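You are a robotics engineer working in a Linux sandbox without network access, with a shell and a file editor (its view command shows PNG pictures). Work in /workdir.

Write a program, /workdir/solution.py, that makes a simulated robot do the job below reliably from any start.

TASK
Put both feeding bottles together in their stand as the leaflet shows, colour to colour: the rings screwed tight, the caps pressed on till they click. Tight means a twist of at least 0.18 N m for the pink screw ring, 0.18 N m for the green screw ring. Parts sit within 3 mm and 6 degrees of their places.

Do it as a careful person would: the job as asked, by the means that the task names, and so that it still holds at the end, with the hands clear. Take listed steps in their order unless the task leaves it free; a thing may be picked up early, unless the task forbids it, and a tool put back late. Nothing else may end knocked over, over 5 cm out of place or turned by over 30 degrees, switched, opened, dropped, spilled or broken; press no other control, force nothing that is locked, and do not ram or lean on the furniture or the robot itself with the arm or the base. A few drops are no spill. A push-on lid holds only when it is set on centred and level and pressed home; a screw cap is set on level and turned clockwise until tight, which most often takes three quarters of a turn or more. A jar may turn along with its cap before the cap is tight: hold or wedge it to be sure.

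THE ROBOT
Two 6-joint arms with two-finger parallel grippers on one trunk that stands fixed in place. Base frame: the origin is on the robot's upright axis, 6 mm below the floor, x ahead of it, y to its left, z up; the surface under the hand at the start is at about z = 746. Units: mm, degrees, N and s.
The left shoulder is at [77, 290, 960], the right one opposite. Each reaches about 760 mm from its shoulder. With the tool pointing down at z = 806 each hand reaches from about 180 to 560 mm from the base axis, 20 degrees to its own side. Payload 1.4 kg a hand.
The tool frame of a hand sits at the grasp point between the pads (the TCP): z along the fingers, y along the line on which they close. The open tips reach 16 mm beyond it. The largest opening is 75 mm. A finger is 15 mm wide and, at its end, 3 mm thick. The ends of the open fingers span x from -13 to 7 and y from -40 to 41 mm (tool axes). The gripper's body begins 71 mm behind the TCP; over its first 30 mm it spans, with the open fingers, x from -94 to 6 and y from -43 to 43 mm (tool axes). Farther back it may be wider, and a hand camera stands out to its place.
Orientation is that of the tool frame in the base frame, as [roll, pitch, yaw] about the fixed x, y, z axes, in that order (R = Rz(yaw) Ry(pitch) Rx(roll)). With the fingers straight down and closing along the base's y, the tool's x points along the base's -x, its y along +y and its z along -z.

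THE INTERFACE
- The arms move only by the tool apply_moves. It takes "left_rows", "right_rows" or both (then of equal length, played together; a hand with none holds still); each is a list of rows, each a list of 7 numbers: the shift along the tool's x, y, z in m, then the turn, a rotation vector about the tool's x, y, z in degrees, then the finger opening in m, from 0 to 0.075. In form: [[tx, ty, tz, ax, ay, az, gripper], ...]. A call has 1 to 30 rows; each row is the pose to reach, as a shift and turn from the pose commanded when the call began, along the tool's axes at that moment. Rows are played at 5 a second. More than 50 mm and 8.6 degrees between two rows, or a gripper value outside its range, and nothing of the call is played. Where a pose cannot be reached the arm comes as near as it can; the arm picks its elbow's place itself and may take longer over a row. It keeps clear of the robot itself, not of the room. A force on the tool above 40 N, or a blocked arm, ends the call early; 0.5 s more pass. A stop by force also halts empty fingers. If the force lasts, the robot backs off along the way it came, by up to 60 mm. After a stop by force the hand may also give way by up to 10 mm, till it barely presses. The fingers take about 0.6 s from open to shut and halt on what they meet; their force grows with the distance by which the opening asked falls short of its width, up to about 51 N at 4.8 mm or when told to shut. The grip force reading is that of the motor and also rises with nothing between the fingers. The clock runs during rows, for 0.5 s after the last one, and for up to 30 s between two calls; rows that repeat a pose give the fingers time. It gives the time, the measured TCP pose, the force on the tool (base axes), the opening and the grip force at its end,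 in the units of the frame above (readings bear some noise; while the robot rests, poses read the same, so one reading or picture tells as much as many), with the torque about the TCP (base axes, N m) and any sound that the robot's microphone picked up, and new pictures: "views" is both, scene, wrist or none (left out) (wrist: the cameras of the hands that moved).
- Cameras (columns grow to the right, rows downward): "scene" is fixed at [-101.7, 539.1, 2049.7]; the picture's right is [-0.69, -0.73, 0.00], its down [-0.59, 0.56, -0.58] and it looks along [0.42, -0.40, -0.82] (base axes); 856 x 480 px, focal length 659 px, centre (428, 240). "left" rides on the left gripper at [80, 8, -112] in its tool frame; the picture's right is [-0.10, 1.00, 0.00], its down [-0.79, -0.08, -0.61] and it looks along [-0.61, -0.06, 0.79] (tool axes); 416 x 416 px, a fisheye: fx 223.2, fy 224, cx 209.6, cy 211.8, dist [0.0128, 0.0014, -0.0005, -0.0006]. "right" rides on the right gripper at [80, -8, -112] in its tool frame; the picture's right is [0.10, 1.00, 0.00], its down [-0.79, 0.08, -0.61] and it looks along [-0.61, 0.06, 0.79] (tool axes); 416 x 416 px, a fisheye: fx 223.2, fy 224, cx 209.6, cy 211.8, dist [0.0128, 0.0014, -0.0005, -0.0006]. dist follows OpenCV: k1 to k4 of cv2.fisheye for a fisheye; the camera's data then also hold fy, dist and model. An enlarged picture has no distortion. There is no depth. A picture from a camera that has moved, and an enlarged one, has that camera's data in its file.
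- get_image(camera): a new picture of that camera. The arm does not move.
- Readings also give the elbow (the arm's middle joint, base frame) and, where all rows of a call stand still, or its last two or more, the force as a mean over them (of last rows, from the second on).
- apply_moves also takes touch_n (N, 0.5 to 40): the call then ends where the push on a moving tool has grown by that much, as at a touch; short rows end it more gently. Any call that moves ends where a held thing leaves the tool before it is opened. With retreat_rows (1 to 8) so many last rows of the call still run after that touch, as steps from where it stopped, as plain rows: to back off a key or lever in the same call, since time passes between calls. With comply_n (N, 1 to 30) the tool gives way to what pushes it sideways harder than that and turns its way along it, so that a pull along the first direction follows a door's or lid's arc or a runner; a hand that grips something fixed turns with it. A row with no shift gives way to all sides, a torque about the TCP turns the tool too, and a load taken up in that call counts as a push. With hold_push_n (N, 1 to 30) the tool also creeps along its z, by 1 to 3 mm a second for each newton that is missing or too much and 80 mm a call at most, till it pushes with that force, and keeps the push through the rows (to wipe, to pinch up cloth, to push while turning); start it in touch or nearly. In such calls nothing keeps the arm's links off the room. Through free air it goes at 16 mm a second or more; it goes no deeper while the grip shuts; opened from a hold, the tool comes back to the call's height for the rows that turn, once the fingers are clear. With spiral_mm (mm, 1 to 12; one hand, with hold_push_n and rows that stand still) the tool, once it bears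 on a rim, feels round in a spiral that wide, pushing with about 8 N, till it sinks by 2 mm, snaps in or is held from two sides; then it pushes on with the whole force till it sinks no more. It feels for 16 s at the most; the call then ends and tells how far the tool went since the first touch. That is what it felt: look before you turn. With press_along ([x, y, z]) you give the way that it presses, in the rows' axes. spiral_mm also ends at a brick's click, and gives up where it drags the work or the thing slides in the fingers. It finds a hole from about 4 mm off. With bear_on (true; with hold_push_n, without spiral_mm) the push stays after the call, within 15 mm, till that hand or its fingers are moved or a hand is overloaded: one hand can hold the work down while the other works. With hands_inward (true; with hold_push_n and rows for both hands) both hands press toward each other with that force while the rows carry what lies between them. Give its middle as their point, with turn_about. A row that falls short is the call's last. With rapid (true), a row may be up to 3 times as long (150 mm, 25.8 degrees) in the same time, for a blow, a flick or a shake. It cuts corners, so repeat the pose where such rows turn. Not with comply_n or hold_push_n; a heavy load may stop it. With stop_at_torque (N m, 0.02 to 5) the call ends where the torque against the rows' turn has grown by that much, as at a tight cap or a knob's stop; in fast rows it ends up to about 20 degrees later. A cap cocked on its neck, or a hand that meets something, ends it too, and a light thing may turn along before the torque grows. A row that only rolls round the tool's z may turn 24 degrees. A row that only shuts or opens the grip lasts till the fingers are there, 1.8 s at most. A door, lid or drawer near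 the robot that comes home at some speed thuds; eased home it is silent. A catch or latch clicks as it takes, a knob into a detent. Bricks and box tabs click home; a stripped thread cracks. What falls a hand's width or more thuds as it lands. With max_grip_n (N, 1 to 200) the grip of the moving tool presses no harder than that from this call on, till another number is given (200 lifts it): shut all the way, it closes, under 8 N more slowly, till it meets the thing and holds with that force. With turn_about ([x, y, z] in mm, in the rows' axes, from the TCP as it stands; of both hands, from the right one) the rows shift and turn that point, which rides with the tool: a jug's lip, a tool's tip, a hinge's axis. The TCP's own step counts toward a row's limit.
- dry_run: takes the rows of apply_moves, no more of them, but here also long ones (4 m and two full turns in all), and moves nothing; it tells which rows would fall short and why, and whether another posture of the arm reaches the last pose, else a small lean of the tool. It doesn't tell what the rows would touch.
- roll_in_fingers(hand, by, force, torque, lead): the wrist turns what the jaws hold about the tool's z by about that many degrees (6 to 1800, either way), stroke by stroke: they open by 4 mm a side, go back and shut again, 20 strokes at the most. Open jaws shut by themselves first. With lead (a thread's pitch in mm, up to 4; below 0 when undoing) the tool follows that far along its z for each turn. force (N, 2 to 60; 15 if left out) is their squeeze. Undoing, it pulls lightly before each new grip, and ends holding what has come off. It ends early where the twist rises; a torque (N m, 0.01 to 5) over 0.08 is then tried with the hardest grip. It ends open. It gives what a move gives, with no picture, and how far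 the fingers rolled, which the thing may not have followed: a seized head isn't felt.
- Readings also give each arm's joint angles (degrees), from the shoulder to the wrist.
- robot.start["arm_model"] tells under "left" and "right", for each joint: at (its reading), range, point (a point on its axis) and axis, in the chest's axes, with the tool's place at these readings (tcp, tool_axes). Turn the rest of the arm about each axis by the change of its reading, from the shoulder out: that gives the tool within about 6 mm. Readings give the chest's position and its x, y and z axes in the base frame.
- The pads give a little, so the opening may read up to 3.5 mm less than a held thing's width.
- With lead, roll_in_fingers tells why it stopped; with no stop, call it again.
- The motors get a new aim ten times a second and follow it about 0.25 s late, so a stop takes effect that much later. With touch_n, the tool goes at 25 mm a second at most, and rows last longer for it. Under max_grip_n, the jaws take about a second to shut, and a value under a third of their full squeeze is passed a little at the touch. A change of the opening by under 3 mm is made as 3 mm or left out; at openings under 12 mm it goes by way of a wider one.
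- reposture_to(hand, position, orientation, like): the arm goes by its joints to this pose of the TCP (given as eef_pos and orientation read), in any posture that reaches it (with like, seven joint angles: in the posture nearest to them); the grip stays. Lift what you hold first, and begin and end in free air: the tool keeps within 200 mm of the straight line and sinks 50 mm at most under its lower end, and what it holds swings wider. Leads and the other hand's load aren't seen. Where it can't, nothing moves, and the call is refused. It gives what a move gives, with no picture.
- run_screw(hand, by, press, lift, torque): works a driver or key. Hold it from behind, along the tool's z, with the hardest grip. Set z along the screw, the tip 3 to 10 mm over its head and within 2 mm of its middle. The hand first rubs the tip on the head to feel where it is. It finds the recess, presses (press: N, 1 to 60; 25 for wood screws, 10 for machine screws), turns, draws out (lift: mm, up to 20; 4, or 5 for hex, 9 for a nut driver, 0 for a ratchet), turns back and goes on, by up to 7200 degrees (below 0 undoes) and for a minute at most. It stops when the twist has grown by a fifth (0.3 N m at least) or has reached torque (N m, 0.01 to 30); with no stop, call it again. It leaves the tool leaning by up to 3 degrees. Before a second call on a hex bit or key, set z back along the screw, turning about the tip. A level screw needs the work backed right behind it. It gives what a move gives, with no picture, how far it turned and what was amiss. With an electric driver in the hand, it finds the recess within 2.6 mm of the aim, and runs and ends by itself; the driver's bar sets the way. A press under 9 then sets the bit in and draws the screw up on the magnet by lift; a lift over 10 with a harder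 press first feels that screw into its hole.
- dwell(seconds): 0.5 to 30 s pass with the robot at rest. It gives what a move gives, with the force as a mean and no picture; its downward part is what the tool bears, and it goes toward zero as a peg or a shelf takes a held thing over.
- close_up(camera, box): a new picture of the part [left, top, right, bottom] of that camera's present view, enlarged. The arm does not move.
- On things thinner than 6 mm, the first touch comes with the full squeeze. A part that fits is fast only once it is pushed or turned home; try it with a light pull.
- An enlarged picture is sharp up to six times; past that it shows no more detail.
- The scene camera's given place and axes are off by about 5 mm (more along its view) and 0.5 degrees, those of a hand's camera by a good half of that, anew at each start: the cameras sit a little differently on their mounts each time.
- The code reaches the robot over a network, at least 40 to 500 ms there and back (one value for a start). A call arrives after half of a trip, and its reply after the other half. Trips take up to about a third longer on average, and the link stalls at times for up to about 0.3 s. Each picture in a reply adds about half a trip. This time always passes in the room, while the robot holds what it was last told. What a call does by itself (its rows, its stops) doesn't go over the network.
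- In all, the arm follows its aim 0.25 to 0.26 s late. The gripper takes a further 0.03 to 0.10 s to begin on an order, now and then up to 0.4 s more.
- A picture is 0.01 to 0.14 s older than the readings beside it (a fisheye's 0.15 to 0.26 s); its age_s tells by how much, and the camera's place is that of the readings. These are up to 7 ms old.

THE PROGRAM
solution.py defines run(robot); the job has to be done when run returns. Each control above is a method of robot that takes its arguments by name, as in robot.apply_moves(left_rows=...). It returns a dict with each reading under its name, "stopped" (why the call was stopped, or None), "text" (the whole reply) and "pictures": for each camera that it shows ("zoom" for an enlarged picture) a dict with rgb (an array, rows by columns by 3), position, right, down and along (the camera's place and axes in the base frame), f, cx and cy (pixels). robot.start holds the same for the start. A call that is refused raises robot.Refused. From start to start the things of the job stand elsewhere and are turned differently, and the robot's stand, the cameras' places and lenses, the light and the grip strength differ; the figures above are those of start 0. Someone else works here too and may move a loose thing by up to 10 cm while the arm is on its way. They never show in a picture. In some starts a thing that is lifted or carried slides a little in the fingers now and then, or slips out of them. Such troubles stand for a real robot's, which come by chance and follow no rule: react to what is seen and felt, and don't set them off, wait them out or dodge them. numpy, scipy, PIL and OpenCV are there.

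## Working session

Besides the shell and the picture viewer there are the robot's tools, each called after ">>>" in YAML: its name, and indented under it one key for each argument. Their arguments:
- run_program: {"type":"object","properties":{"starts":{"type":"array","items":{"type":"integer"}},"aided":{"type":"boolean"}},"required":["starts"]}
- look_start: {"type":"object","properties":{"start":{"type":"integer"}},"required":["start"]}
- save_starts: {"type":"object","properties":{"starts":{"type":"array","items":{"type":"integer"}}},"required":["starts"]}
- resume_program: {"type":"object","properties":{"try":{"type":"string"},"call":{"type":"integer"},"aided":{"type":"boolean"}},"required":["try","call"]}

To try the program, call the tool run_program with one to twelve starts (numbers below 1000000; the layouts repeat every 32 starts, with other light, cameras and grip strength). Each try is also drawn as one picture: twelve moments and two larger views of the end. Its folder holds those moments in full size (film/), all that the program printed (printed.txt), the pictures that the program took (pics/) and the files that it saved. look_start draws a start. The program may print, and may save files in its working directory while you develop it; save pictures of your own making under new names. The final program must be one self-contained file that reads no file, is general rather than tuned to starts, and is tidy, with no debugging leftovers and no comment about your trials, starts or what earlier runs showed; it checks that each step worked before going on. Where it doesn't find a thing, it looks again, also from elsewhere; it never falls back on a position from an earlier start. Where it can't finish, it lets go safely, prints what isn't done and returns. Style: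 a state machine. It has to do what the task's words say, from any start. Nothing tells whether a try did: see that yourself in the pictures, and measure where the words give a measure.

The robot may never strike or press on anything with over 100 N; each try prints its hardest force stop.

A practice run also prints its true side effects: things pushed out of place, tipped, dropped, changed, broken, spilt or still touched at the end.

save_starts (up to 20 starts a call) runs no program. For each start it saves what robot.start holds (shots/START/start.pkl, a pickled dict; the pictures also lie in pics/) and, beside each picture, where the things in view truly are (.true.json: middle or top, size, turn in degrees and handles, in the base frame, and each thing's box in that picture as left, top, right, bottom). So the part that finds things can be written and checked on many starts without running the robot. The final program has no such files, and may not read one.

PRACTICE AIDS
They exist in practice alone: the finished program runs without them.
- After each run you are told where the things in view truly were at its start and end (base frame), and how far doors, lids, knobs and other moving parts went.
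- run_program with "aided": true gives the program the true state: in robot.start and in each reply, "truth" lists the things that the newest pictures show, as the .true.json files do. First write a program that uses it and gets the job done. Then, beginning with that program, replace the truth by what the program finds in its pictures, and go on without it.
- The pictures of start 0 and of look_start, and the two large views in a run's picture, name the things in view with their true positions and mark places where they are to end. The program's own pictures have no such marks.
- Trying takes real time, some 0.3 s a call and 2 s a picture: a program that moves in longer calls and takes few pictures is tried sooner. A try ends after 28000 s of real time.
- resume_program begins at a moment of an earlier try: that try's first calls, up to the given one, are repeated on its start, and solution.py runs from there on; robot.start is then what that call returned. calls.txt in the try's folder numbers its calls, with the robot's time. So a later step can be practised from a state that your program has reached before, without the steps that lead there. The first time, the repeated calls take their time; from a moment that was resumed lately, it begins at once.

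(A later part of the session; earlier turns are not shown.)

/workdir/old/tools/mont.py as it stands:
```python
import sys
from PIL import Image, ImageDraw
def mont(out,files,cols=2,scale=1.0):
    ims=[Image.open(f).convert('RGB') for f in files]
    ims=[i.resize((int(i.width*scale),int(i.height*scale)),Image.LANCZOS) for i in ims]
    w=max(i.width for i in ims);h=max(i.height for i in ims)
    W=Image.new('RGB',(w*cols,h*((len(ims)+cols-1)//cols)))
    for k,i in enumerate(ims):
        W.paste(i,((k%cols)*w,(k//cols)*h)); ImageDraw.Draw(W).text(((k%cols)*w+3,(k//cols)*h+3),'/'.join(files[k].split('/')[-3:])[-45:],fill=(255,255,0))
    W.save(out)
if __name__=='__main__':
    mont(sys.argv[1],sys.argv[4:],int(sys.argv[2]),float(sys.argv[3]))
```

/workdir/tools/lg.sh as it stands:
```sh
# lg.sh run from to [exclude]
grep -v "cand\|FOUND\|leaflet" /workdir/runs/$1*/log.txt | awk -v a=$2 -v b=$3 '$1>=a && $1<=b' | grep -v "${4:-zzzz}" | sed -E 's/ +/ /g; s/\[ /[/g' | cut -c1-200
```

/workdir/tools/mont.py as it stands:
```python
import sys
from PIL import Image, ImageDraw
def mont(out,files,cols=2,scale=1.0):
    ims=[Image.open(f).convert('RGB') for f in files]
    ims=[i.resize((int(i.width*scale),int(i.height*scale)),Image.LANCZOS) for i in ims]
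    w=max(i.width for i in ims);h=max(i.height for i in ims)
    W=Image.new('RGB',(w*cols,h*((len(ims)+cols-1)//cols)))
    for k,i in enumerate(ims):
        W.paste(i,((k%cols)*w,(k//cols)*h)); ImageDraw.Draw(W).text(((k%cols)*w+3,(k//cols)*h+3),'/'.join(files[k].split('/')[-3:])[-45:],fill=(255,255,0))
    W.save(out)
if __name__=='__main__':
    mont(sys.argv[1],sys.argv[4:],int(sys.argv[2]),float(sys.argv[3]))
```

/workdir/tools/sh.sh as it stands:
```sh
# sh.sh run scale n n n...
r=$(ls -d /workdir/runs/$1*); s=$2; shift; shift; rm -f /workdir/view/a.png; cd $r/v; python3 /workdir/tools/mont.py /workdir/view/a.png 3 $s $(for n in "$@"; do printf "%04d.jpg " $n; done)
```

View /workdir/view/a.png

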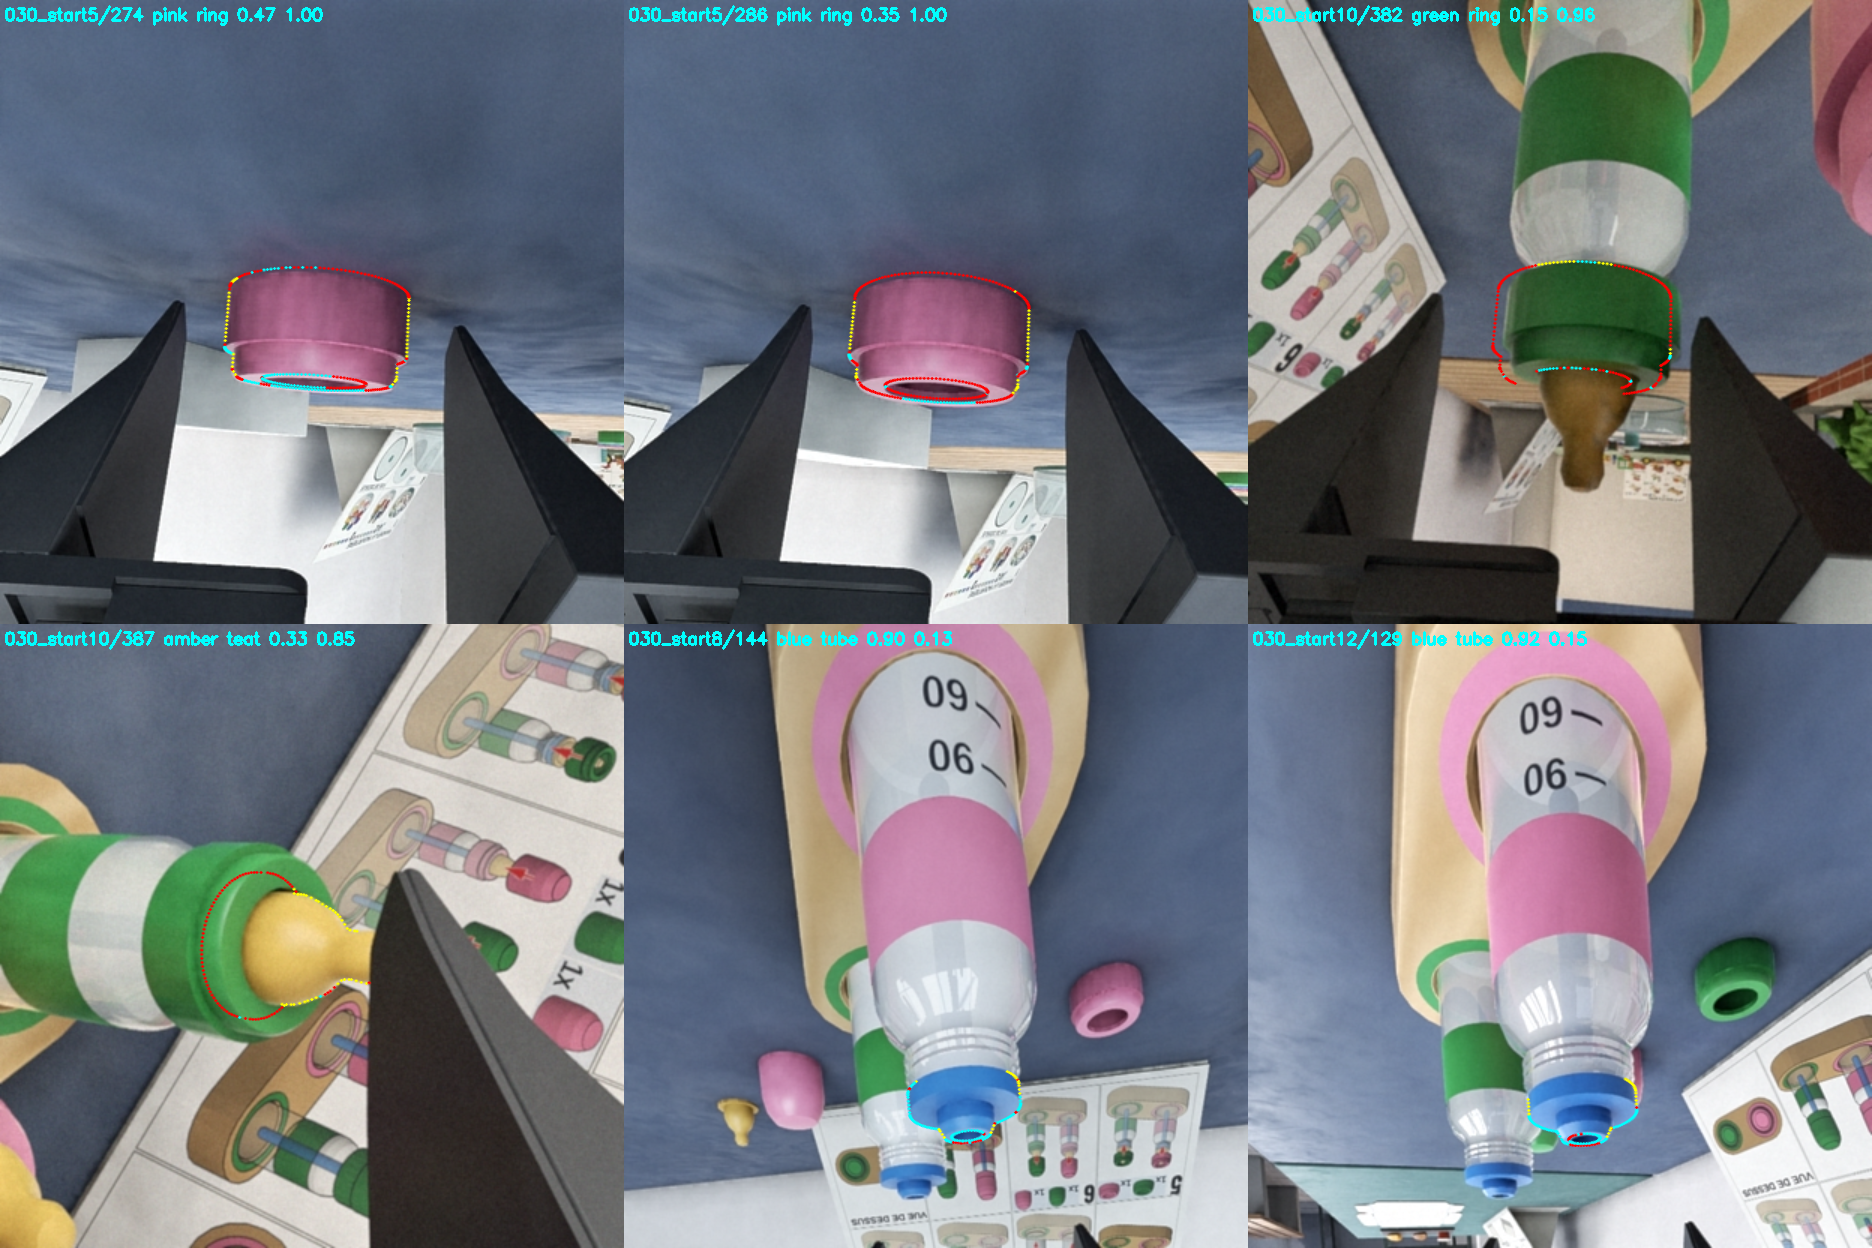

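```bash
cd /workdir && bash tools/lg.sh 030_start8 322 400 'settle\|follow' | cut -c1-150; bash tools/lg.sh 030_start12 385 400 'settle\|follow' | cut -c1-150; bash tools/sh.sh 030_start8 0.6 336 337 338 347 351 352
```

```text
324 line [0.2 0.6 -3.2 0.2 0.3 0.1] F [-4.2 2.4 -2.7] 74.8
324 CHECK
325 saw l pink bottle 0.87 1.00 s0 [381.9 -0.4 812.9] err [-1.1 0.6 -0.1] tilt 0/0
325 saw l pink ring 0.96 0.53 s0 [382.3 -0.4 875.8] err [-0.7 0.6 0.8] tilt 1/0
325 find_at True pink ring ['0.96 0.53', '0.97 0.53'] [0.5 0. 0.8 -0.3 0.8 -0.2]
325 CHOOSE
325 PICK left pink ring to pink bottle cost 2 alpha 30 h 12 [-43. 22. 14. -65. -0. 1.] turned 767 proud 0.8
328 line [-0. -1.1 2.2 -0.2 -0.1 -0.1] F [0.5 1.4 3.1] 74.8
329 saw l pink ring 0.99 0.55 s0 [382.5 -1.3 875.7] err [-0.5 -0.3 0.7] tilt 0/0
332 shut 47.9
332 LIFT
333 !! apply_moves ['stopped in row 6 (left hand): the held thing left the tool; the commanded pose is now the measured one']
333 PRINT lift: stopped in row 6 (left hand): the held thing left the tool; the commanded pose is now the measured one
333 RECOVER
333 RELEASE
335 line [-0.4 -0. -1.1 0.2 0.2 0. ] F [0.7 -0.5 -4.2] 74.7
335 CHECK
336 miss wood stand 0.56 0.68
337 miss wood stand 0.61 0.68
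337 LOST wood stand
338 saw l pink bottle 0.79 1.00 s1 [381.8 -0.3 812.7] err [-0.2 0.7 -0.3] tilt 0/0
339 saw l wood stand 0.91 0.41 s0 [429.8 -22.2 759.7] err [-0.2 -0.2 -0.3] tilt 0/0
339 find_at True wood stand ['0.91 0.41', '0.91 0.41'] [0.2 0.3 -0.1 0. -0. -0.2]
339 CHOOSE
339 PICK right pink ring to pink bottle cost 2 alpha 40 h 12 [48. 22. 17. -72. -23. -31.] turned 767 proud 0.8
343 line [1.3 0.7 0.5 -0. -0.2 -0.2] F [1.5 -1. 3.7] 74.8
344 saw r pink ring 0.98 0.91 s0 [381.6 -0.6 875.5] err [-0.4 0.4 0.5] tilt 0/0
346 shut 48.0
346 LIFT
347 line [-1.9 -3.4 -5.7 -0.8 0.7 -0.2] F [-0.2 0.2 -5.5] 48.0
347 CLAMP
348 !! apply_moves ['stopped in row 8 (right hand): the held thing left the tool; the commanded pose is now the measured one']
348 PRINT clamp: stopped in row 8 (right hand): the held thing left the tool; the commanded pose is now the measured one
348 RECOVER
348 RELEASE
350 line [0.8 0.4 1.5 -0.1 0.1 0. ] F [-1.9 -0.6 -4.7] 74.6
350 CHECK
352 saw r pink bottle 0.82 1.00 s0 [380.6 -1.7 812.7] err [-0.4 -0.7 -0.3] tilt 0/0
352 find_at True pink bottle ['0.82 1.00', '0.80 1.00'] [-1. 0.3 0.1 0. 0. 0. ]
352 CHOOSE
352 PICK left pink ring to pink bottle cost 2 alpha 35 h 12 [-47. 20. 18. -70. 13. 20.] turned 767 proud 0.8
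356 line [-1.7 -1. 1.8 -0.3 -0.3 -0.4] F [-0.3 0.8 3.2] 74.7
357 saw l pink ring 0.93 0.64 s1 [381.2 -1.2 875.6] err [0.2 -0.2 0.6] tilt 0/0
360 shut 47.6
360 LIFT
361 line [-0.6 1.8 -4.5 0.7 0.7 0.1] F [0.2 -0.5 -5.2] 47.6
361 CLAMP
363 in hand True pink bottle 0.90 1.00 1 [-0.1 -0. -0.4 0.2 -0.1 -0.1] err [0.3 0.6 -0.1] tilt 31/31
367 line [0.3 1.4 3.5 0.5 -0.3 0.2] F [2.3 -2.1 4.2] 74.6
370 shut 49.8
370 TIGHTEN
375 line [-1.8 0.7 -1.3 0. 0.1 0.3] F [-1. 2.5 -4. ] 74.8
376 CARRY
378 in hand True pink bottle 0.86 1.00 0 [-0.1 -0.1 -0.2 0.1 -0.1 -0.1] err [-0.5 -0.9 -0.3] tilt 0/0
378 ALIGN
379 line [-0.7 0.3 0.4 0.3 0.2 -0.1] F [-1.1 -0.7 3.5] 47.6
380 saw l wood stand 0.72 0.29 s0 [429.6 -22.2 759.7] err [0.6 -0.2 -0.3] tilt 0/0
380 in hand True pink bottle 0.87 1.00 1 [-0.1 0.3 -0.2 -0.1 -0.1 0.1] err [-0.1 -0.2 0.3] tilt 0/0
382 LOWER
384 line [0.4 0.1 2.2 0. -0. 0.1] F [-0.1 0.2 5.2] 47.6
384 RELEASE
387 line [0.2 0.1 -1.1 0.2 0.1 0. ] F [0.2 0. -4.5] 74.6
387 CHECK
388 saw l wood stand 0.93 0.29 s0 [430.2 -22.4 759.7] err [1.2 -0.4 -0.3] tilt 0/0
388 saw l pink bottle 0.87 1.00 s1 [381.8 -2.1 812.8] err [0.8 -0.1 -0.2] tilt 0/0
388 find_at True pink bottle ['0.87 1.00', '0.88 1.00'] [-0.4 0.2 0.1 0. 0. 0. ]
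388 CHOOSE
388 PICK right green ring to green bottle cost 8 alpha 35 h 12 [-11. 32. 32. -77. -32. -65.] 
392 line [-0.6 -0.3 -1. 0. 0.1 -0.1] F [-0.6 -1.1 3.3] 74.8
393 saw r green ring 0.73 1.00 s1 [391.6 -429.7 753.6] err [-0.4 -1.7 0.6] tilt 0/0
396 shut 47.9
396 LIFT
397 line [-1.3 0.4 -2.6 0.1 0.4 0. ] F [-0.1 0.8 -4.9] 47.9
397 CARRY
400 in hand True green ring 0.98 0.60 0 [-0. 0.3 0.2 0.1 -0.1 -0.1] err [-0. 0.2 -0.2] tilt 1/1
387 line [0.2 -0.3 3.2 0.1 -0.3 -0.1] F [-0.3 1.2 3.3] 75.0
388 saw r green ring 0.98 0.59 s0 [470. -57.9 864.9] err [-1. 0.1 -0.1] tilt 0/0
391 shut 47.8
391 LIFT
392 line [-2.8 -0.8 -3.9 -0.4 0.6 0. ] F [0.3 0.2 -5.7] 47.8
392 CLAMP
394 in hand True green bottle 0.96 1.00 0 [-0.3 0.2 -0.4 -0.1 -0.4 0. ] err [-2.9 0. -1.8] tilt 29/29
394 PRINT clamp: there is no free way for the left arm
394 RECOVER
394 CARRY
396 in hand True green bottle 0.94 1.00 0 [-0. -0.2 -0.1 0.2 0.1 -0.1] err [-0.6 0.2 -0.9] tilt 1/1
398 ALIGN
399 line [-1.3 -1.6 -0.9 -0.3 0.5 -0.1] F [1.4 -0.3 3.4] 47.8
400 saw r wood stand 0.90 0.47 s1 [474.7 -6.6 748.8] err [-1.3 0.4 -0.2] tilt 0/0
400 in hand True green bottle 0.94 1.00 0 [-0.2 0.3 -0.2 -0.1 -0.2 0.1] err [-1.7 -0. 0.2] tilt 1/1Traceback (most recent call last):
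  File "/workdir/tools/mont.py", line 12, in <module>
    mont(sys.argv[1],sys.argv[4:],int(sys.argv[2]),float(sys.argv[3]))
    ~~~~^^^^^^^^^^^^^^^^^^^^^^^^^^^^^^^^^^^^^^^^^^^^^^^^^^^^^^^^^^^^^^
  File "/workdir/tools/mont.py", line 4, in mont
    ims=[Image.open(f).convert('RGB') for f in files]
         ~~~~~~~~~~^^^
    fp = builtins.open(filename, "rb")
FileNotFoundError: [Errno 2] No such file or directory: '0347.jpg'
```

View /workdir/view/a.png

```text
The path /workdir/view/a.png does not exist. Please provide a valid path.
```

```bash
cd /workdir && cat src/80_planner.py
```

```text
# ---------------------------------------------------------------- planning

RISE, CLEAR = 60, 45
SPIN_STEP = 10
SPINS = spin(Z, np.arange(0, 360, SPIN_STEP))


def grips_at(height, angles):
    """Tool poses in a part's frame: the pads on its axis at that height, the fingers at these angles to the axis."""
    return shift(height * Z) @ spin(Y, 180 - np.asarray(angles)) @ shift(-PAD)


FOOT_GRIP = grips_at(16, 90) @ shift(19 * Z)


def runs_of(good):
    """For each spin, how far the tool can go on clockwise through good ones."""
    later = np.stack([np.roll(good, count, axis=-1) for count in range(len(SPINS))])
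    return SPIN_STEP * (np.cumprod(later, axis=0).sum(axis=0) - 1)


def for_strokes(costs):
    """The costs of spins as the beginnings of screwing strokes."""
    runs = runs_of(costs < costs.min(axis=-1, keepdims=True) + 5)
    return np.where(runs > 0, 0.8 * costs.min(axis=-1, keepdims=True) + 0.2 * costs + 600 / np.maximum(runs, 1), np.inf)


@dataclass
class Move:
    """An arm takes a thing with a grip (the tool's pose in the thing's frame), for its support or for a rest on the table."""
    cost: float
    arm: Arm
    thing: Thing
    grip: np.ndarray
    support: Thing = None
    rest: np.ndarray = None


class Planner:
    """Chooses grips, places and ways that the arms can reach with room to spare."""
    LIMIT_MARGINS = np.array([3, 3, 4, 4, 4, 4])
    LIMIT_SCALES = np.array([8, 8, 12, 8, 8, 8])
    LEAST_GAP, TRAVEL_GAP = 3, 28
    REGRIP_COST = 5
    SIGHT_LINE = np.linspace((76, 0, -92), (58, 0, -40), 3)

    def __init__(self, world):
        self.world = world
        self.random = np.random.default_rng(0)
        self.spots = np.zeros((0, 3))
        self.daring = 0

    def note_table(self):
        """The table surely reaches between the things that stand on it."""
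        seen = [thing.pose[:2, 3] for thing in self.world.things if thing.state == LOOSE and thing is not self.world.leaflet]
        if len(seen) > 2 and not len(self.spots):
            sides = ConvexHull(seen).equations
            grid = np.mgrid[150:800:20, -700:700:20, 1:2].reshape(3, -1).T
            self.spots = grid[(grid @ sides.T).max(axis=1) < 0] * [1, 1, 0]

    def strain(self, arm, tools, opening, away, ignored=(), laden=False, least=LEAST_GAP):
        """The cost of coming straight to each tool pose from that far away; infinite where it can't be done."""
        costs = np.full(tools.shape[:-2], np.inf)
        usable = tools[..., 2, 2] < 0.3
        tools, away = tools[usable], np.broadcast_to(away, usable.shape + (3,))[usable]
        angles = arm.angles_for(shift(np.array([0, 0.25, 0.6, 1])[:, None, None] * away) @ tools)
        leeway = arm.leeway(angles).min(axis=0) - self.LIMIT_MARGINS
        reached = leeway.min(axis=1) > 0
        usable[usable] = reached
        if reached.any():
            gaps = self.world.gaps(arm, angles[:, reached].reshape(-1, 6), opening, ignored, laden)
            gaps = gaps.reshape(len(angles), reached.sum(), -1).min(axis=0) - least
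            tilts = np.degrees(np.arccos(np.minimum(-tools[reached, 2, 2], 1)))
            sight = self.world.room(apply(tools[reached], self.SIGHT_LINE), ignored).min(axis=1)
            total = (4 * np.exp(-leeway[reached] / self.LIMIT_SCALES).sum(axis=1) + 8 * np.exp(-gaps / 4).sum(axis=1)
                     + 3 * np.exp(-np.maximum(sight, 0) / 8) + ((tilts - 15) / 35) ** 2)
            costs[usable] = np.where(gaps.min(axis=1) > 0, total, np.inf)
        return costs

    def _options(self, thing, frame, grips, away, ignored):
        """For each arm, grip and spin about its axis, the cost of handling a thing at a pose."""
        tools = frame @ SPINS @ grips[:, None]
        uneven = tools[..., 2, 1] ** 2 / (0.01 if abs(frame[2, 2]) < 0.5 else 0.1)
        costs = np.full((len(self.world.arms), *uneven.shape), np.inf)
        for cost, arm in zip(costs, self.world.arms):
            cost[uneven < 15] = self.strain(arm, tools[uneven < 15], thing.part.opening, away, [*ignored, *self.world.arms])
        return costs + uneven

    def _grips(self, thing):
        """The ways to hold a thing in which nothing but the pads touches it, and their costs."""
        grips, costs = [], []
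        for rank, height in enumerate(thing.part.holds):
            tools = grips_at(height, np.arange(-175, 180, 10) if thing.pose[2, 2] < 0.9 else np.arange(-40, 75, 5))
            balls = hand_balls(1, 2 * thing.shape.radius_at(height))
            gaps = np.min([member.shape.distance(apply(inverse(member.pose) @ thing.pose @ tools, balls[:, :3])) - balls[:, 3]
                           for member in thing.family], axis=0)
            free = (gaps > np.where(np.arange(len(balls)) < 2 * len(FINGER_BALLS), -2.5, 4)).all(axis=1)
            end_on = norm(apply(tools, CAMERA_BALLS[:1, :3])[:, 0, :2], axis=1) < 55
            grips, costs = [*grips, *tools[free]], [*costs, *(3 * rank + 2 * end_on[free])]
        return np.array(grips), np.array(costs)

    def rests(self, thing):
        """Some free poses on the table for a thing."""
        tilts = [0] if thing.pose[2, 2] > 0.9 and 0 in thing.shape.rests else [tilt for tilt in thing.shape.rests if tilt < 180]
        if not len(self.spots):
            return np.zeros((0, 4, 4))
        spots = self.random.choice(self.spots, 1500) + self.world.table.height * Z
        poses = np.array([resting(thing.shape, tilt, 0) for tilt in tilts])
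        frames = shift(spots) @ spin(Z, self.random.uniform(0, 360, len(spots))) @ self.random.choice(poses, len(spots))
        room = self.world.room(apply(frames, thing.shape.skin), thing.family).min(axis=1)
        return frames[room > 26][:40 if tilts == [0] else 150]

    def _takes(self, thing, grips):
        """For each arm and grip, the best tool pose in the thing's frame for taking it where it is, and its cost.

        Where that is hard, more spins are tried, and a thin stem is taken askew: the fingers turn it as they shut.
        """
        pads = shift(apply(grips, PAD[None])[:, 0])
        thin = np.array([thing.shape.radius_at(height) < 8 for height in pads[:, 2, 3]])
        best = np.full((len(self.world.arms), len(grips)), np.inf)
        takes, phase, skews = np.broadcast_to(grips, best.shape + (4, 4)), 0, np.zeros(len(grips))
        for _ in range(30):
            varied = spin(Z, phase) @ pads @ spin(X, skews) @ np.linalg.inv(pads) @ grips
            costs = self._options(thing, thing.pose, varied, self.way_up(thing), self.world.foreseen) + (skews[:, None] / 25) ** 2
            takes = np.where((costs.min(axis=2) < best)[..., None, None], SPINS[costs.argmin(axis=2)] @ varied, takes)
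            best = np.minimum(best, costs.min(axis=2))
            if best.min() < 6:
                break
            phase, skews = self.random.uniform(0, SPIN_STEP), thin * self.random.uniform(-55, 55)
        return takes, best + self.daring * self.random.random(best.shape)

    def transfer(self, thing, support, direct=True):
        """The first move on the cheapest way of a thing to its support, which may lead by rests on the table."""
        grips, grip_costs = self._grips(thing)
        takes, start = self._takes(thing, grips)
        end = self._options(thing, thing.seat_on(support), grips, max(RISE, thing.part.hover) * Z, thing.family)
        end = (for_strokes(end) if thing.kind == "ring" else end).min(axis=2) + grip_costs
        onward, rests = end[None], []
        if not direct or (start + end).min() > start.min() + end.min() + self.REGRIP_COST:
            rests = self.rests(thing)
            stops = np.reshape([self._options(thing, rest, grips, RISE * Z, thing.family).min(axis=2) for rest in rests], (-1, *end.shape))
            for _ in range(3):
                values = (stops + onward.min(axis=0)).min(axis=(1, 2), keepdims=True) + self.REGRIP_COST
                onward = np.concatenate([end[None], stops + grip_costs + values])
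        totals = start + onward
        totals[0] += 0 if direct else np.inf
        stop, arm, grip = np.unravel_index(np.argmin(totals), totals.shape)
        return Move(totals.min(), self.world.arms[arm], thing, takes[arm, grip], *((None, rests[stop - 1]) if stop else (support, None)))

    def rescue(self):
        """A move that brings a part out from where the bottles in their stand would shut it off, if there is one."""
        world = self.world
        bottles = [Thing(bottle.kind, bottle.colour, bottle.seat_on(world.stand)) for bottle in world.bottles]
        world.foreseen = bottles + [Thing("teat", "amber", raised(bottle.pose, PARTS["teat"].seat)) for bottle in bottles]
        moves = []
        for thing in world.parts[len(bottles):]:
            if thing.state == LOOSE and not moves:
                grips = self._grips(thing)[0]
                now, later = (self._options(thing, thing.pose, grips, self.way_up(thing), ignored).min()
                              for ignored in (world.foreseen, world.bottles))
                if later > now + self.REGRIP_COST:
                    moves = [move for move in [self.transfer(thing, bottles[thing.colour == "green"], direct=False)] if move.cost < np.inf]
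        world.foreseen = []
        return moves

    def regrip(self, rider, to_screw):
        """The move that takes hold of a part on its bottle."""
        grips, grip_costs = self._grips(rider)
        costs = self._options(rider, rider.pose, grips, self.way_up(rider), ())
        costs = (for_strokes(costs) if to_screw else costs) + (grip_costs + self.daring * self.random.random(costs.shape[:2]))[..., None]
        arm, grip, turned = np.unravel_index(np.argmin(costs), costs.shape)
        return Move(costs.min(), self.world.arms[arm], rider, SPINS[turned] @ grips[grip], rider.carrier)

    def placing(self, arm, frames, final):
        """Which of some poses is best for the load of an arm, and the best spin about its axis there."""
        thing = arm.load
        rise = max(RISE, thing.part.hover) if final else RISE
        costs = np.reshape([self._options(thing, frame, inverse(arm.hold)[None], rise * Z, thing.family)[self.world.arms.index(arm)]
                            for frame in frames], (-1, len(SPINS)))
        if np.isinf(costs).all():
            raise Trouble(f"the {thing} cannot be put down as it is held")
        choice, turned = np.unravel_index(np.argmin(np.minimum(for_strokes(costs), costs + 99) if final and thing.kind == "ring" else costs), costs.shape)
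        return frames[choice], SPINS[turned]

    def stroke(self, arm, frame, step):
        """Sets of joint angles that turn the tool clockwise about the axis of a frame, as far as it goes well."""
        def turned(angles):
            return frame @ spin(Z, -angles) @ inverse(frame) @ arm.tool

        costs = self.strain(arm, turned(np.arange(10, 250, 5)), arm.opening, CLEAR * Z, [*arm.load.family, *self.world.arms])
        reach = 5 + 5 * np.cumprod(costs < costs.min() + 7).sum()
        return arm.angles_for(turned(np.arange(0, reach + 1, step)))

    def meeting(self, arm):
        """A pose for the bottle that an arm holds by its ring, and a grip on its foot for the other arm."""
        holder, count, level = self.world.other(arm), 200, self.world.table.height
        ignored = [*arm.load.family, *self.world.arms]
        frames = (shift(self.random.uniform((300, -220, level + 50), (580, 220, level + 220), (count, 3)))
                  @ spin(X, self.random.uniform(-35, 35, count)) @ spin(Y, self.random.uniform(-25, 25, count)))[:, None] @ SPINS
        tools, clamps = frames @ inverse(arm.hold), frames @ FOOT_GRIP
        turning = self.strain(arm, tools, arm.opening, 0, ignored, laden=True, least=self.TRAVEL_GAP)
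        holding = self.strain(holder, clamps, WIDE_OPEN, -RISE * clamps[..., :3, 2], ignored, least=self.TRAVEL_GAP)
        starts = for_strokes(turning)
        totals = starts.min(axis=1) + holding.min(axis=1) + (frames[:, 0, 2, 3] - level) / 150
        for i in np.argsort(totals)[:np.isfinite(totals).sum()]:
            start, side = np.argmin(starts[i]), np.argmin(holding[i])
            centres, radii = arm.balls(arm.angles_for(tools[i, np.isfinite(turning[i])]), arm.opening)
            others, sizes = holder.balls(holder.angles_for(clamps[i, side]), WIDE_OPEN)
            if (norm(centres[:, :, None] - others, axis=3) - sizes - radii[:, None]).min() > 8:
                return frames[i, start], inverse(frames[i, start]) @ clamps[i, side]
        raise Trouble("there is no room for the hands to meet")

    def lookout(self, arm, mount, point):
        """Joint angles, different each time, at which the camera of an arm looks toward a point."""
        angles = self.random.uniform((-80, -15, -45, -80, -40, -100), (80, 60, 30, -12, 40, 100), (400, 6))
        angles = angles[self.world.gaps(arm, angles, WIDE_OPEN).min(axis=1) > self.TRAVEL_GAP]
        tools = arm.base @ tool_frame(angles)
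        cameras = tools @ mount
        sights = point - cameras[:, :3, 3]
        scores = (unit(sights) * cameras[:, :3, 2]).sum(axis=1) - abs(norm(sights, axis=1) - 300) / 1000
        return angles[np.argmax(scores - 9 * (tools[:, 2, 3] < self.world.table.height + 190))]

    def way_up(self, thing):
        """The straight lift that frees a thing; close to the robot's shelf it slants away from that."""
        height = max(RISE, thing.part.hover) if thing.middle[2] > self.world.table.height + 66 else RISE
        return np.array([np.clip(215 - thing.middle[0], 0, 60), 0, height])

    def route(self, arm, goal):
        """Sets of joint angles by way of which an arm gets to a goal with room to spare."""
        ends = np.array([arm.angles, goal])

        def room(angles):
            return self.world.gaps(arm, angles, max(arm.opening, arm.gap), laden=bool(arm.load)).min(axis=1)

        def roomy(angles):
            wanted = (at_ends - 3 + 0.12 * cdist(angles * arm.SWEEP, ends * arm.SWEEP)).min(axis=1)
            return room(angles) > np.minimum(wanted, self.TRAVEL_GAP)

        at_ends = room(ends)
        shares = np.clip(self.random.uniform(-0.5, 1.5, (300, 1)), 0, 1)
        nodes = ends[0] + shares * (ends[1] - ends[0]) + self.random.normal(size=(300, 6)) * self.random.uniform(1, 6, (300, 1)) ** 2
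        nodes = np.vstack([ends, nodes[roomy(nodes) & (arm.leeway(nodes) > self.LIMIT_MARGINS).all(axis=1)]])
        lengths, clear = cdist(nodes * arm.SWEEP, nodes * arm.SWEEP) + 40, set()
        for _ in range(600):
            before, path = dijkstra(lengths, indices=0, return_predecessors=True)[1], [1]
            while path[0] > 0:
                path.insert(0, before[path[0]])
            if path[0] < 0:
                break
            for leg in sorted(set(itertools.pairwise(path)) - clear):
                if roomy(np.linspace(nodes[leg[0]], nodes[leg[1]], int(lengths[leg] / 14))).all():
                    clear.add(leg)
                else:
                    lengths[leg] = np.inf
            if clear.issuperset(itertools.pairwise(path)):
                return nodes[path[1:]]
        raise Trouble(f"there is no free way for the {arm.name} arm")
```

```bash
cd /workdir && cat src/40_kinematics.py; sed -n 1,30p src/10_geometry.py; grep -n "^def " src/10_geometry.py; cat tools/plan0.py tools/planall.sh
```

```text
# ---------------------------------------------------------------- the build of an arm

SIDES = {"left": 1, "right": -1}
JOINT_AXES = np.array([Z, Y, Y, Y, X, Z])
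JOINT_PLACES = shift(np.array([(0, 0, 0), (20, 0, 0), (0, 0, 264), (245, 0, 60), (0, 0, -74), (0, 0, 0)]))
TOOL = spin(Y, 180) @ shift((44, 0, 166.3))
LOWEST = np.array([-140, -84, -71, -172, -85, -116])
HIGHEST = np.array([140, 115, 82, -4, 85, 116])
LINK_MASSES = ((1, 1.4, (0, 0, 132)), (2, 1.0, (122, 0, 30)), (3, 0.45, (0, 0, 0)), (4, 0.4, (0, 0, 0)), (5, 0.8, (-9, 0, -56)))
WIDE_OPEN = 75.0
PAD = np.array([-1.0, 0, 7])
SHELF = box((-90, 170), (-440, 440), (790, 858))

# Balls (x, y, z, radius) that fill a finger from its inner face, the rest of the hand, and links of the arm.
FINGER_BALLS = np.array([(x, r, z, r + slack) for x, z, r, slack in (
    (-4, 14, 2, 0), (5, 10.5, 2, 0), (-10, 8, 2, 0), (-2, 5, 2.5, 0), (4.5, 2, 2.5, 0), (-16, -1, 3, 0), (-6, -3, 3, 0),
    (3.5, -8, 3.5, 0), (-24, -10, 3.5, 0), (-11, -12, 4, 0), (2, -19, 5, 1), (-34, -22, 6, 1), (-17, -23, 6, 1),
    (0, -32, 8, 1), (-48, -34, 9, 1), (-24, -36, 9, 1), (-4, -50, 12, 2), (-28, -52, 12, 2), (-50, -52, 12, 2),
    (-68, -49, 12, 2), (-85, -54, 12, 2))])
CAMERA_BALLS = np.vstack([[0, 0, 0, 15], np.c_[apply(spin(Y, -37.6), box(*[(-11, 11)] * 3).corners), np.full(8, 5)]]) + [85, 8, -119, 0]
HAND_BALLS = np.vstack([
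    [(x, y, -81, 24) for x in (-12, -44, -76) for y in (-26, 0, 26)],
    [(x, y, z, 11) for x in (1, -86) for y in (-39, 39) for z in (-68, -93)],
    [(-44, 0, z, 35) for z in (-115, -145, -175)],
    [(x, 4, -116, 10) for x in (0, 20, 40, 60)],
    CAMERA_BALLS])
LINK_BALLS = {1: np.array([(0, 0, z, 52) for z in (0, 66, 132, 198, 264)]),
              2: np.array([(x, 0, 60, 46) for x in (0, 50, 100, 150, 200, 245)]),
              3: np.array([(30, 0, -35, 40), (46, 0, -88, 38)])}


def link_frames(angles):
    """The frames after each joint, from the shoulder, for one set of joint angles or many."""
    turns = (place @ spin(axis, angle) for place, axis, angle in zip(JOINT_PLACES, JOINT_AXES, np.moveaxis(angles, -1, 0)))
    return list(itertools.accumulate(turns, np.matmul))


def tool_frame(angles):
    return link_frames(angles)[-1] @ TOOL


def joint_angles(tools):
    """The joint angles for tool poses. Beyond its reach, the elbow comes out straight and so past its limit."""
    wrist = tools @ inverse(TOOL)
    bearing = heading(wrist[..., :3, 3])
    wrist = spin(Z, -bearing) @ wrist
    pitch = np.arctan2(wrist[..., 0, 2], wrist[..., 2, 2])
    out, up = wrist[..., 0, 3] - 20 + 74 * np.sin(pitch), wrist[..., 2, 3] + 74 * np.cos(pitch)
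    upper, fore = 264, np.hypot(245, 60)
    bend = np.arccos(np.clip((out ** 2 + up ** 2 - upper ** 2 - fore ** 2) / (2 * upper * fore), -1, 1))
    shoulder = np.arctan2(out, up) - np.arctan2(fore * np.sin(bend), upper + fore * np.cos(bend))
    elbow = bend - np.arctan2(245, 60)
    lean, roll = np.arcsin(np.clip(-wrist[..., 1, 2], -1, 1)), np.arctan2(wrist[..., 1, 0], wrist[..., 1, 1])
    return np.degrees(np.stack([np.radians(bearing), shoulder, elbow, pitch - shoulder - elbow, lean, roll], axis=-1))


def jacobian(angles):
    """The step of the tool for one degree of each joint."""
    frames = np.array(link_frames(angles))
    axes = np.einsum("jab,jb->ja", frames[:, :3, :3], JOINT_AXES)
    return np.c_[np.radians(np.cross(axes, (frames[-1] @ TOOL)[:3, 3] - frames[:, :3, 3])), axes].T


def joint_torques(angles, wrench):
    """The joint torques (N m) with which the tool exerts a force and a torque."""
    return jacobian(angles).T @ np.r_[np.degrees(wrench[:3]) / 1000, wrench[3:]]


def weight_torques(angles):
    """The torque of the arm's own weight on each joint (N m)."""
    frames = np.array(link_frames(angles))
    axes = np.einsum("jab,jb->ja", frames[:, :3, :3], JOINT_AXES)
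    return sum((np.arange(6) <= link) * np.cross(axes, apply(frames[link], place) - frames[:, :3, 3])[:, 2] * -0.00981 * mass
               for link, mass, place in LINK_MASSES)


def hand_balls(side, opening):
    finger = FINGER_BALLS + [0, opening / 2, 0, 0]
    return np.vstack([finger, finger * [1, -1, 1, 1], HAND_BALLS * [1, side, 1, 1]])


class ArmModel:
    """Where an arm and its camera truly are. Its errors are learnt from the pictures."""
    OFFSETS, SAG, PLAY, MOUNT, BASE = (slice(6 * i, 6 * i + 6) for i in range(5))
    BACKLASH = np.array([0.15, 0.08, 0.01, 0.05, 0.11, 0.08])
    PLAY_SIZE = np.array([0.06, 0.07, 0.07, 0.14, 0.14, 0.12])
    # In this posture the readings give the tool's true position, whatever the joints' errors are.
    ZEROED = np.array([-3.3, 29.5, -22.1, -7.4, 0, -1.7])

    def __init__(self, name):
        self.name, self.side = name, SIDES[name]
        self.shoulder = shift((60, 300 * self.side, 960))
        self.zeroed = self.ZEROED * [self.side, 1, 1, 1, 1, self.side]
        self.zeroed_torques = weight_torques(self.zeroed)
        self.errors = np.r_[0, 0, -0.6, 1.5, 0, 0, 0, 0.05, 0.12, 0.55, 1.0, 0, np.zeros(12),
                            -0.6, 0.5 * self.side, 0.2, 0.2 * self.side, 0.15 * self.side - 0.65, 0]
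        self.readings, self.torques, self.ways = self.zeroed, self.zeroed_torques, np.zeros(6)
        self.opening = WIDE_OPEN
        self.load, self.hold = None, np.eye(4)
        self.nudge(0)

    def first_doubt(self):
        doubt = doubt_of((0.5, 0.6, 0.8, 3.5, 1.8, 2.5), (0, 0.03, 0.1, 0.25, 0.45, 0), self.PLAY_SIZE,
                         (2.2, 2.2, 2.2, 0.25, 0.25, 0.25), (0.8, 0.8, 1.0, 0.15, 0.15, 0))
        view = np.array([-0.61, 0, 0.79, 0, 0, 0])
        doubt[self.MOUNT, self.MOUNT] += 25 * np.outer(view, view)
        return doubt

    def _true(self, errors):
        """The true frame of the shoulder, and the true joint angles, with these errors."""
        base = nudged(self.shoulder, errors[self.BASE] * [0, 0, 0, 1, 1, 1])
        zeroed = self.zeroed + errors[self.OFFSETS] + errors[self.SAG] * self.zeroed_torques
        base[:3, 3] += errors[self.BASE][:3] + (self.shoulder @ tool_frame(self.zeroed) - base @ tool_frame(zeroed))[:3, 3]
        return base, (self.readings + errors[self.OFFSETS] + errors[self.SAG] * self.torques + errors[self.PLAY]
                      - self.BACKLASH * self.ways)

    def nudge(self, step):
        self.errors = self.errors + step
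        self.base, self.angles = self._true(self.errors)
        self.tool = self.base @ tool_frame(self.angles)
        if self.load:
            self.load.move(self.tool @ self.hold)

    def camera(self, mount, change=0):
        """The true pose of a camera that is said to sit at mount on the tool."""
        base, angles = self._true(self.errors + change)
        return base @ tool_frame(angles) @ nudged(mount, (self.errors + change)[self.MOUNT])

    def camera_slopes(self, mount):
        """The step of the camera for each of the errors."""
        camera = self.camera(mount)
        return np.array([step_between(camera, self.camera(mount, change)) for change in 0.01 * np.eye(len(self.errors))]).T / 0.01

    def angles_for(self, tools):
        return joint_angles(inverse(self.base) @ tools)

    def readings_for(self, angles):
        readings = angles - self.errors[self.OFFSETS] - self.errors[self.PLAY] + self.BACKLASH * self.ways
        return readings - self.errors[self.SAG] * weight_torques(readings)

    def leeway(self, angles):
        """How far each joint is from its limits, both truly and as it is read."""
        offsets = self.errors[self.OFFSETS]
        return np.minimum(angles - np.maximum(offsets, 0) - LOWEST, HIGHEST - angles + np.minimum(offsets, 0))

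    def balls(self, angles, opening):
        """Centres and radii of balls that fill the arm."""
        frames = link_frames(angles)
        groups = [(frames[-1] @ TOOL, hand_balls(self.side, opening))] + [(frames[i], balls) for i, balls in LINK_BALLS.items()]
        return (np.concatenate([apply(self.base @ frame, balls[:, :3]) for frame, balls in groups], axis=-2),
                np.concatenate([balls[:, 3] for _, balls in groups]))

    @staticmethod
    def own_gap(centres, radii):
        """The room between the camera and the long links of its arm, given the arm's balls."""
        count = len(hand_balls(1, 0))
        camera, links = count - len(CAMERA_BALLS), slice(count, -len(LINK_BALLS[3]))
        return (norm(centres[:, links] - centres[:, [camera]], axis=2) - radii[links]).min(axis=1) - 35


import itertools
from contextlib import suppress
from dataclasses import dataclass, field
from enum import Enum, auto
from functools import cached_property

import cv2
import numpy as np
from scipy.ndimage import distance_transform_edt, gaussian_filter1d
from scipy.sparse.csgraph import dijkstra
from scipy.spatial import ConvexHull
from scipy.spatial.distance import cdist
from scipy.spatial.transform import Rotation

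# ---------------------------------------------------------------- geometry (mm, degrees)

X, Y, Z = np.eye(3)
norm = np.linalg.norm


def unit(v):
    return v / np.maximum(norm(v, axis=-1, keepdims=True), 1e-9)


def turn(vector):
    """Rotation matrix of a rotation vector."""
    return cv2.Rodrigues(np.radians(np.asarray(vector, float)))[0]


def turn_of(matrix):
21:def unit(v):
25:def turn(vector):
30:def turn_of(matrix):
35:def pose(rotation=np.eye(3), position=(0, 0, 0)):
42:def spin(axis, angles):
48:def shift(vector):
52:def raised(frame, height):
56:def inverse(frame):
60:def apply(frame, points):
66:def about(point, vector):
72:def nudged(frame, step):
77:def step_between(start, end):
82:def alike(a, b, distance, angle):
88:def lever(offset):
95:def doubt_of(*deviations):
100:def surprise_of(miss, weight, doubt):
105:def angle_between(a, b):
109:def swing(a, b):
114:def heading(vector):
118:def circle(radius, height, count=24):
import sys,pickle,time;sys.path.insert(0,'/workdir/tools');import lib;S=lib.load();from sol import *
np.set_printoptions(suppress=True,precision=0,linewidth=200)
LAY=pickle.load(open('/workdir/shots/layouts.pkl','rb'))
class FA(ArmModel):
    SWEEP=Arm.SWEEP;gap=75;take=Arm.take
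    def goto(s,q): s.readings=s.readings_for(q);s.torques=weight_torques(s.readings);s.nudge(0)
    def park(s): s.goto(joint_angles(spin(Z,45*s.side)@shift((270,0,50))@spin(Y,170)))
def make(n):
    arms=[FA('left'),FA('right')];w=World(arms);w.table.height=LAY[n][0]['foot_top_z'][0]
    for a in arms: a.park()
    for t in LAY[n]:
        th=next(x for x in w.things if x.state==LOST and t['name'].endswith(x.kind) and (x.colour not in ('pink','green') or x.colour in t['name']))
        tilt=82.3 if th.kind=='tube' else 0;b=t.get('head',t['yaw']+(90 if th.kind=='leaflet' else 0))
        w.lay(th,shift(t['centre'])@resting(th.shape,tilt,b),tilt)
    return w
def alpha(m): 
    g=m.grip;return np.degrees(np.arctan2(-g[2,0],-g[2,2]))
def main(n):
    w=make(n);p=Planner(w);p.note_table();t0=time.time();out=[]
    for _ in range(5):
        ms=p.rescue()
        if not ms: break
        m=ms[0];out.append(f'RESCUE {m.thing.kind} {alpha(m):.0f}:{m.cost:.0f}');m.thing.move(m.rest)
    for kind in PARTS:
        todo=[t for t in w.parts if t.kind==kind];free=list(w.parts[:2])
        for _ in range(8):
            if not todo: break
            ms=[p.transfer(t,s) for t in todo for s in ([w.stand] if kind=='bottle' else [b for b in free if t.part.colour or b.colour==t.colour])]
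            m=min(ms,key=lambda m:m.cost)
            if m.cost==np.inf:
                t=todo.pop(0);out.append(f'**{kind} FAIL {t.middle}**');s=w.stand if kind=='bottle' else [b for b in free if t.part.colour or b.colour==t.colour][0]
            else:
                t,s=m.thing,m.support;out.append(f'{kind[:2]}{m.arm.name[0].upper()}{alpha(m):.0f}{"" if s else ">"}:{m.cost:.0f}')
                if not s: t.move(m.rest);continue
                todo.remove(t)
            t.move(t.seat_on(s))
            if kind!='bottle': t.mount(s);free.remove(s)
            if kind=='ring':
                m=p.regrip(t,True);a=m.arm;a.goto(a.angles_for(t.pose@m.grip));a.opening=48;a.take(t);k=len(p.stroke(a,t.pose,1));a.load=None;t.mount(s)
                a.park();m=p.regrip(t,False);a=m.arm;a.goto(a.angles_for(t.pose@m.grip));P=s.pose;a.take(s);t1=time.time()
                a.goto(a.angles_for(raised(a.tool,60)))
                try:
                    fr,g=p.meeting(a);r1=p.route(a,a.angles_for(fr@inverse(a.hold)));a.goto(r1[-1]);o=w.other(a);r2=p.route(o,o.angles_for(fr@g@shift(-60*Z)))
                    out.append(f'[{k} {alpha(m):.0f} {fr[:3,3]} t{angle_between(fr[:3,2],Z):.0f} {len(p.stroke(a,fr,1))} {len(r1)}{len(r2)} {time.time()-t1:.0f}s]')
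                except Trouble as e: out.append('**'+str(e))
                a.load=None;s.become(LOOSE);s.move(P);a.park();a.opening=75
    print(n,' '.join(out),'%.0fs'%(time.time()-t0),flush=True)
if __name__=='__main__':
    for n in map(int,sys.argv[1:]): main(n)
export OMP_NUM_THREADS=1 OPENBLAS_NUM_THREADS=1; cd /workdir; (python3 tools/plan0.py $(seq 0 15) > /tmp/a.txt 2>&1 &  python3 tools/plan0.py $(seq 16 31) > /tmp/b.txt 2>&1; wait); cat /tmp/a.txt /tmp/b.txt | sed -E 's/ (bo|te|ca|tu|ri)[LR]-?[0-9]+:[1-9]\b//g'
```

```bash
cd /workdir && for s in 1 5 9 10; do echo == $s; awk '/ TIGHTEN/{f=1} / CARRY/{f=0} f&&/follow/' runs/030_start$s/log.txt | sed -E 's/ +/ /g; s/\[ /[/g' | awk '{n=$1; if (n==p+1||NR==1||n>p+8) print; p=n}' | cut -c1-190 | tail -14; done
```

```text
== 1
282 follow [1.3 -0.7 -0. 0.2 0.4 2.3] lead [0. -1.8 1.1 -1.6 -0.6 -3. ] W [9.5 -4.1 2.6 2.5 4.4 3.5] [-2.5 -0.9 0.4 -0.5 -3.9 -1.5] [0.1 0.1 -0.5 -0.3 0.3 -0.3]
422 follow [0.3 0.7 -0.8 0.4 0.7 2.1] lead [0.1 -2. 1.1 -2. -1.3 -2.7] W [7.3 -7.4 2.7 2.6 2.7 3.7] [0.3 -0.3 -0.1 -1.7 -2.2 -2. ] [-0. -0.2 -0.2 -0.3 0.8 -0.6]
427 follow [-1. -0.1 -0.6 0. 0. -0. ] lead [-0.3 0.9 -1.4 1.3 -0.8 -0.8] W [-2.8 4.2 -4.3 -0.2 -1.4 0.8] [0.8 -0.6 0.1 0.2 0. 0.1] [0.1 -0.3 -0.3 0.1 -0. -0.1]
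== 5
247 follow [0.3 0.3 -0.7 -0.6 0.8 2.4] lead [-0.1 -1.8 1. -1.8 1.2 -3. ] W [10.3 -0.1 2.7 -2.3 4.9 3.9] [-3.5 -1.7 0.2 2.4 -3.6 -1.8] [-0.1 -0.4 -0.3 0.2 0.4 -0.8]
397 follow [-0.8 -0.2 -0.9 -0.2 -1.5 2. ] lead [-0.1 -2.1 1.2 -2.7 0.9 -4.1] W [10.1 -0.2 2.7 -3.1 -1.8 7.2] [-2.1 2.2 -0.9 1.5 1.7 -6.2] [-0.2 -0.2 -0.3 -0.4 0. 0.6]
402 follow [3.1 0.8 -0.3 -0.1 -0.4 -0.2] lead [0.5 -1.6 1. 1.5 1.2 0.7] W [5.8 4.1 3.6 0.1 -1.5 -1.2] [-0.2 -0.3 -1. 0.5 -0.3 0. ] [-0.1 -0.2 -0.4 0. 0.1 -0. ]
== 9
357 follow [-0.2 0.4 -0.7 0. -1.5 1.2] lead [0.1 -2. 1. -2.3 -1.1 -3.3] W [9.9 -1.3 -0.2 -2.3 -0.6 5.9] [-1.7 0. -0.9 2.1 0.4 -5.6] [-0.1 -0.2 -0.2 -0.6 -0.4 0.6]
362 follow [0.1 -0.7 0.8 -0.3 -0.2 -0.4] lead [0.4 -1.2 -1. 0.9 1.2 1.1] W [0.8 -1.6 -5.2 0.1 -1.6 -1. ] [-0.9 -0.3 0.1 0.3 -0.3 0.6] [-0. -0.2 -0.4 0.3 0.1 0.3]
513 follow [-3.4 1.4 -0.9 0.8 -1.3 1.9] lead [0.3 -2.5 1.2 -2.8 -2.5 -3.6] W [9.3 -0.8 -2. -1.6 -3. 6.7] [0.7 1.8 -0.7 -1.3 2.7 -6. ] [0. -0.1 -0.1 -0.7 -0.1 0.8]
519 follow [1. -1.7 0.6 -0.3 -0.4 -0.3] lead [0.5 -1. -1.2 1.1 1.3 0.7] W [0.4 -0.8 -4.7 0.1 -1.8 -0.9] [0. -0.3 -0.1 0.7 -0.2 0.6] [0. -0.3 -0.2 -0.2 0. -0. ]
== 10
306 follow [-1. -0.2 0.6 0.2 -1.7 1.2] lead [-0.1 -1.1 0.7 -2. -1.2 -3.4] W [5.1 -5.1 1.4 0.9 -1.4 7.6] [0.5 1.1 0. -1.2 1.4 -5.8] [-0.1 -0.2 -0.3 -0.4 0.6 0.8]
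311 follow [2. 0.3 -0.4 -0.4 -0.3 -0.1] lead [0.3 -1.6 -0.9 1.2 1.3 0.7] W [1.3 -0.2 -4.4 -0.2 -1.5 -0.9] [1.6 -1.1 -0.5 0.2 0.5 0.3] [-0.2 -0.1 -0.4 0.2 0.1 0.2]
507 follow [-2.4 -0.4 1.2 0.2 -2. 1. ] lead [0. -0.7 0.1 -1.7 -1. -3.3] W [4.8 -5.3 0. 2.8 -2. 7.4] [1.2 1.5 -1.8 -3.3 2.8 -4.7] [-0. -0.2 -0.2 -0.2 1. 0.7]
```

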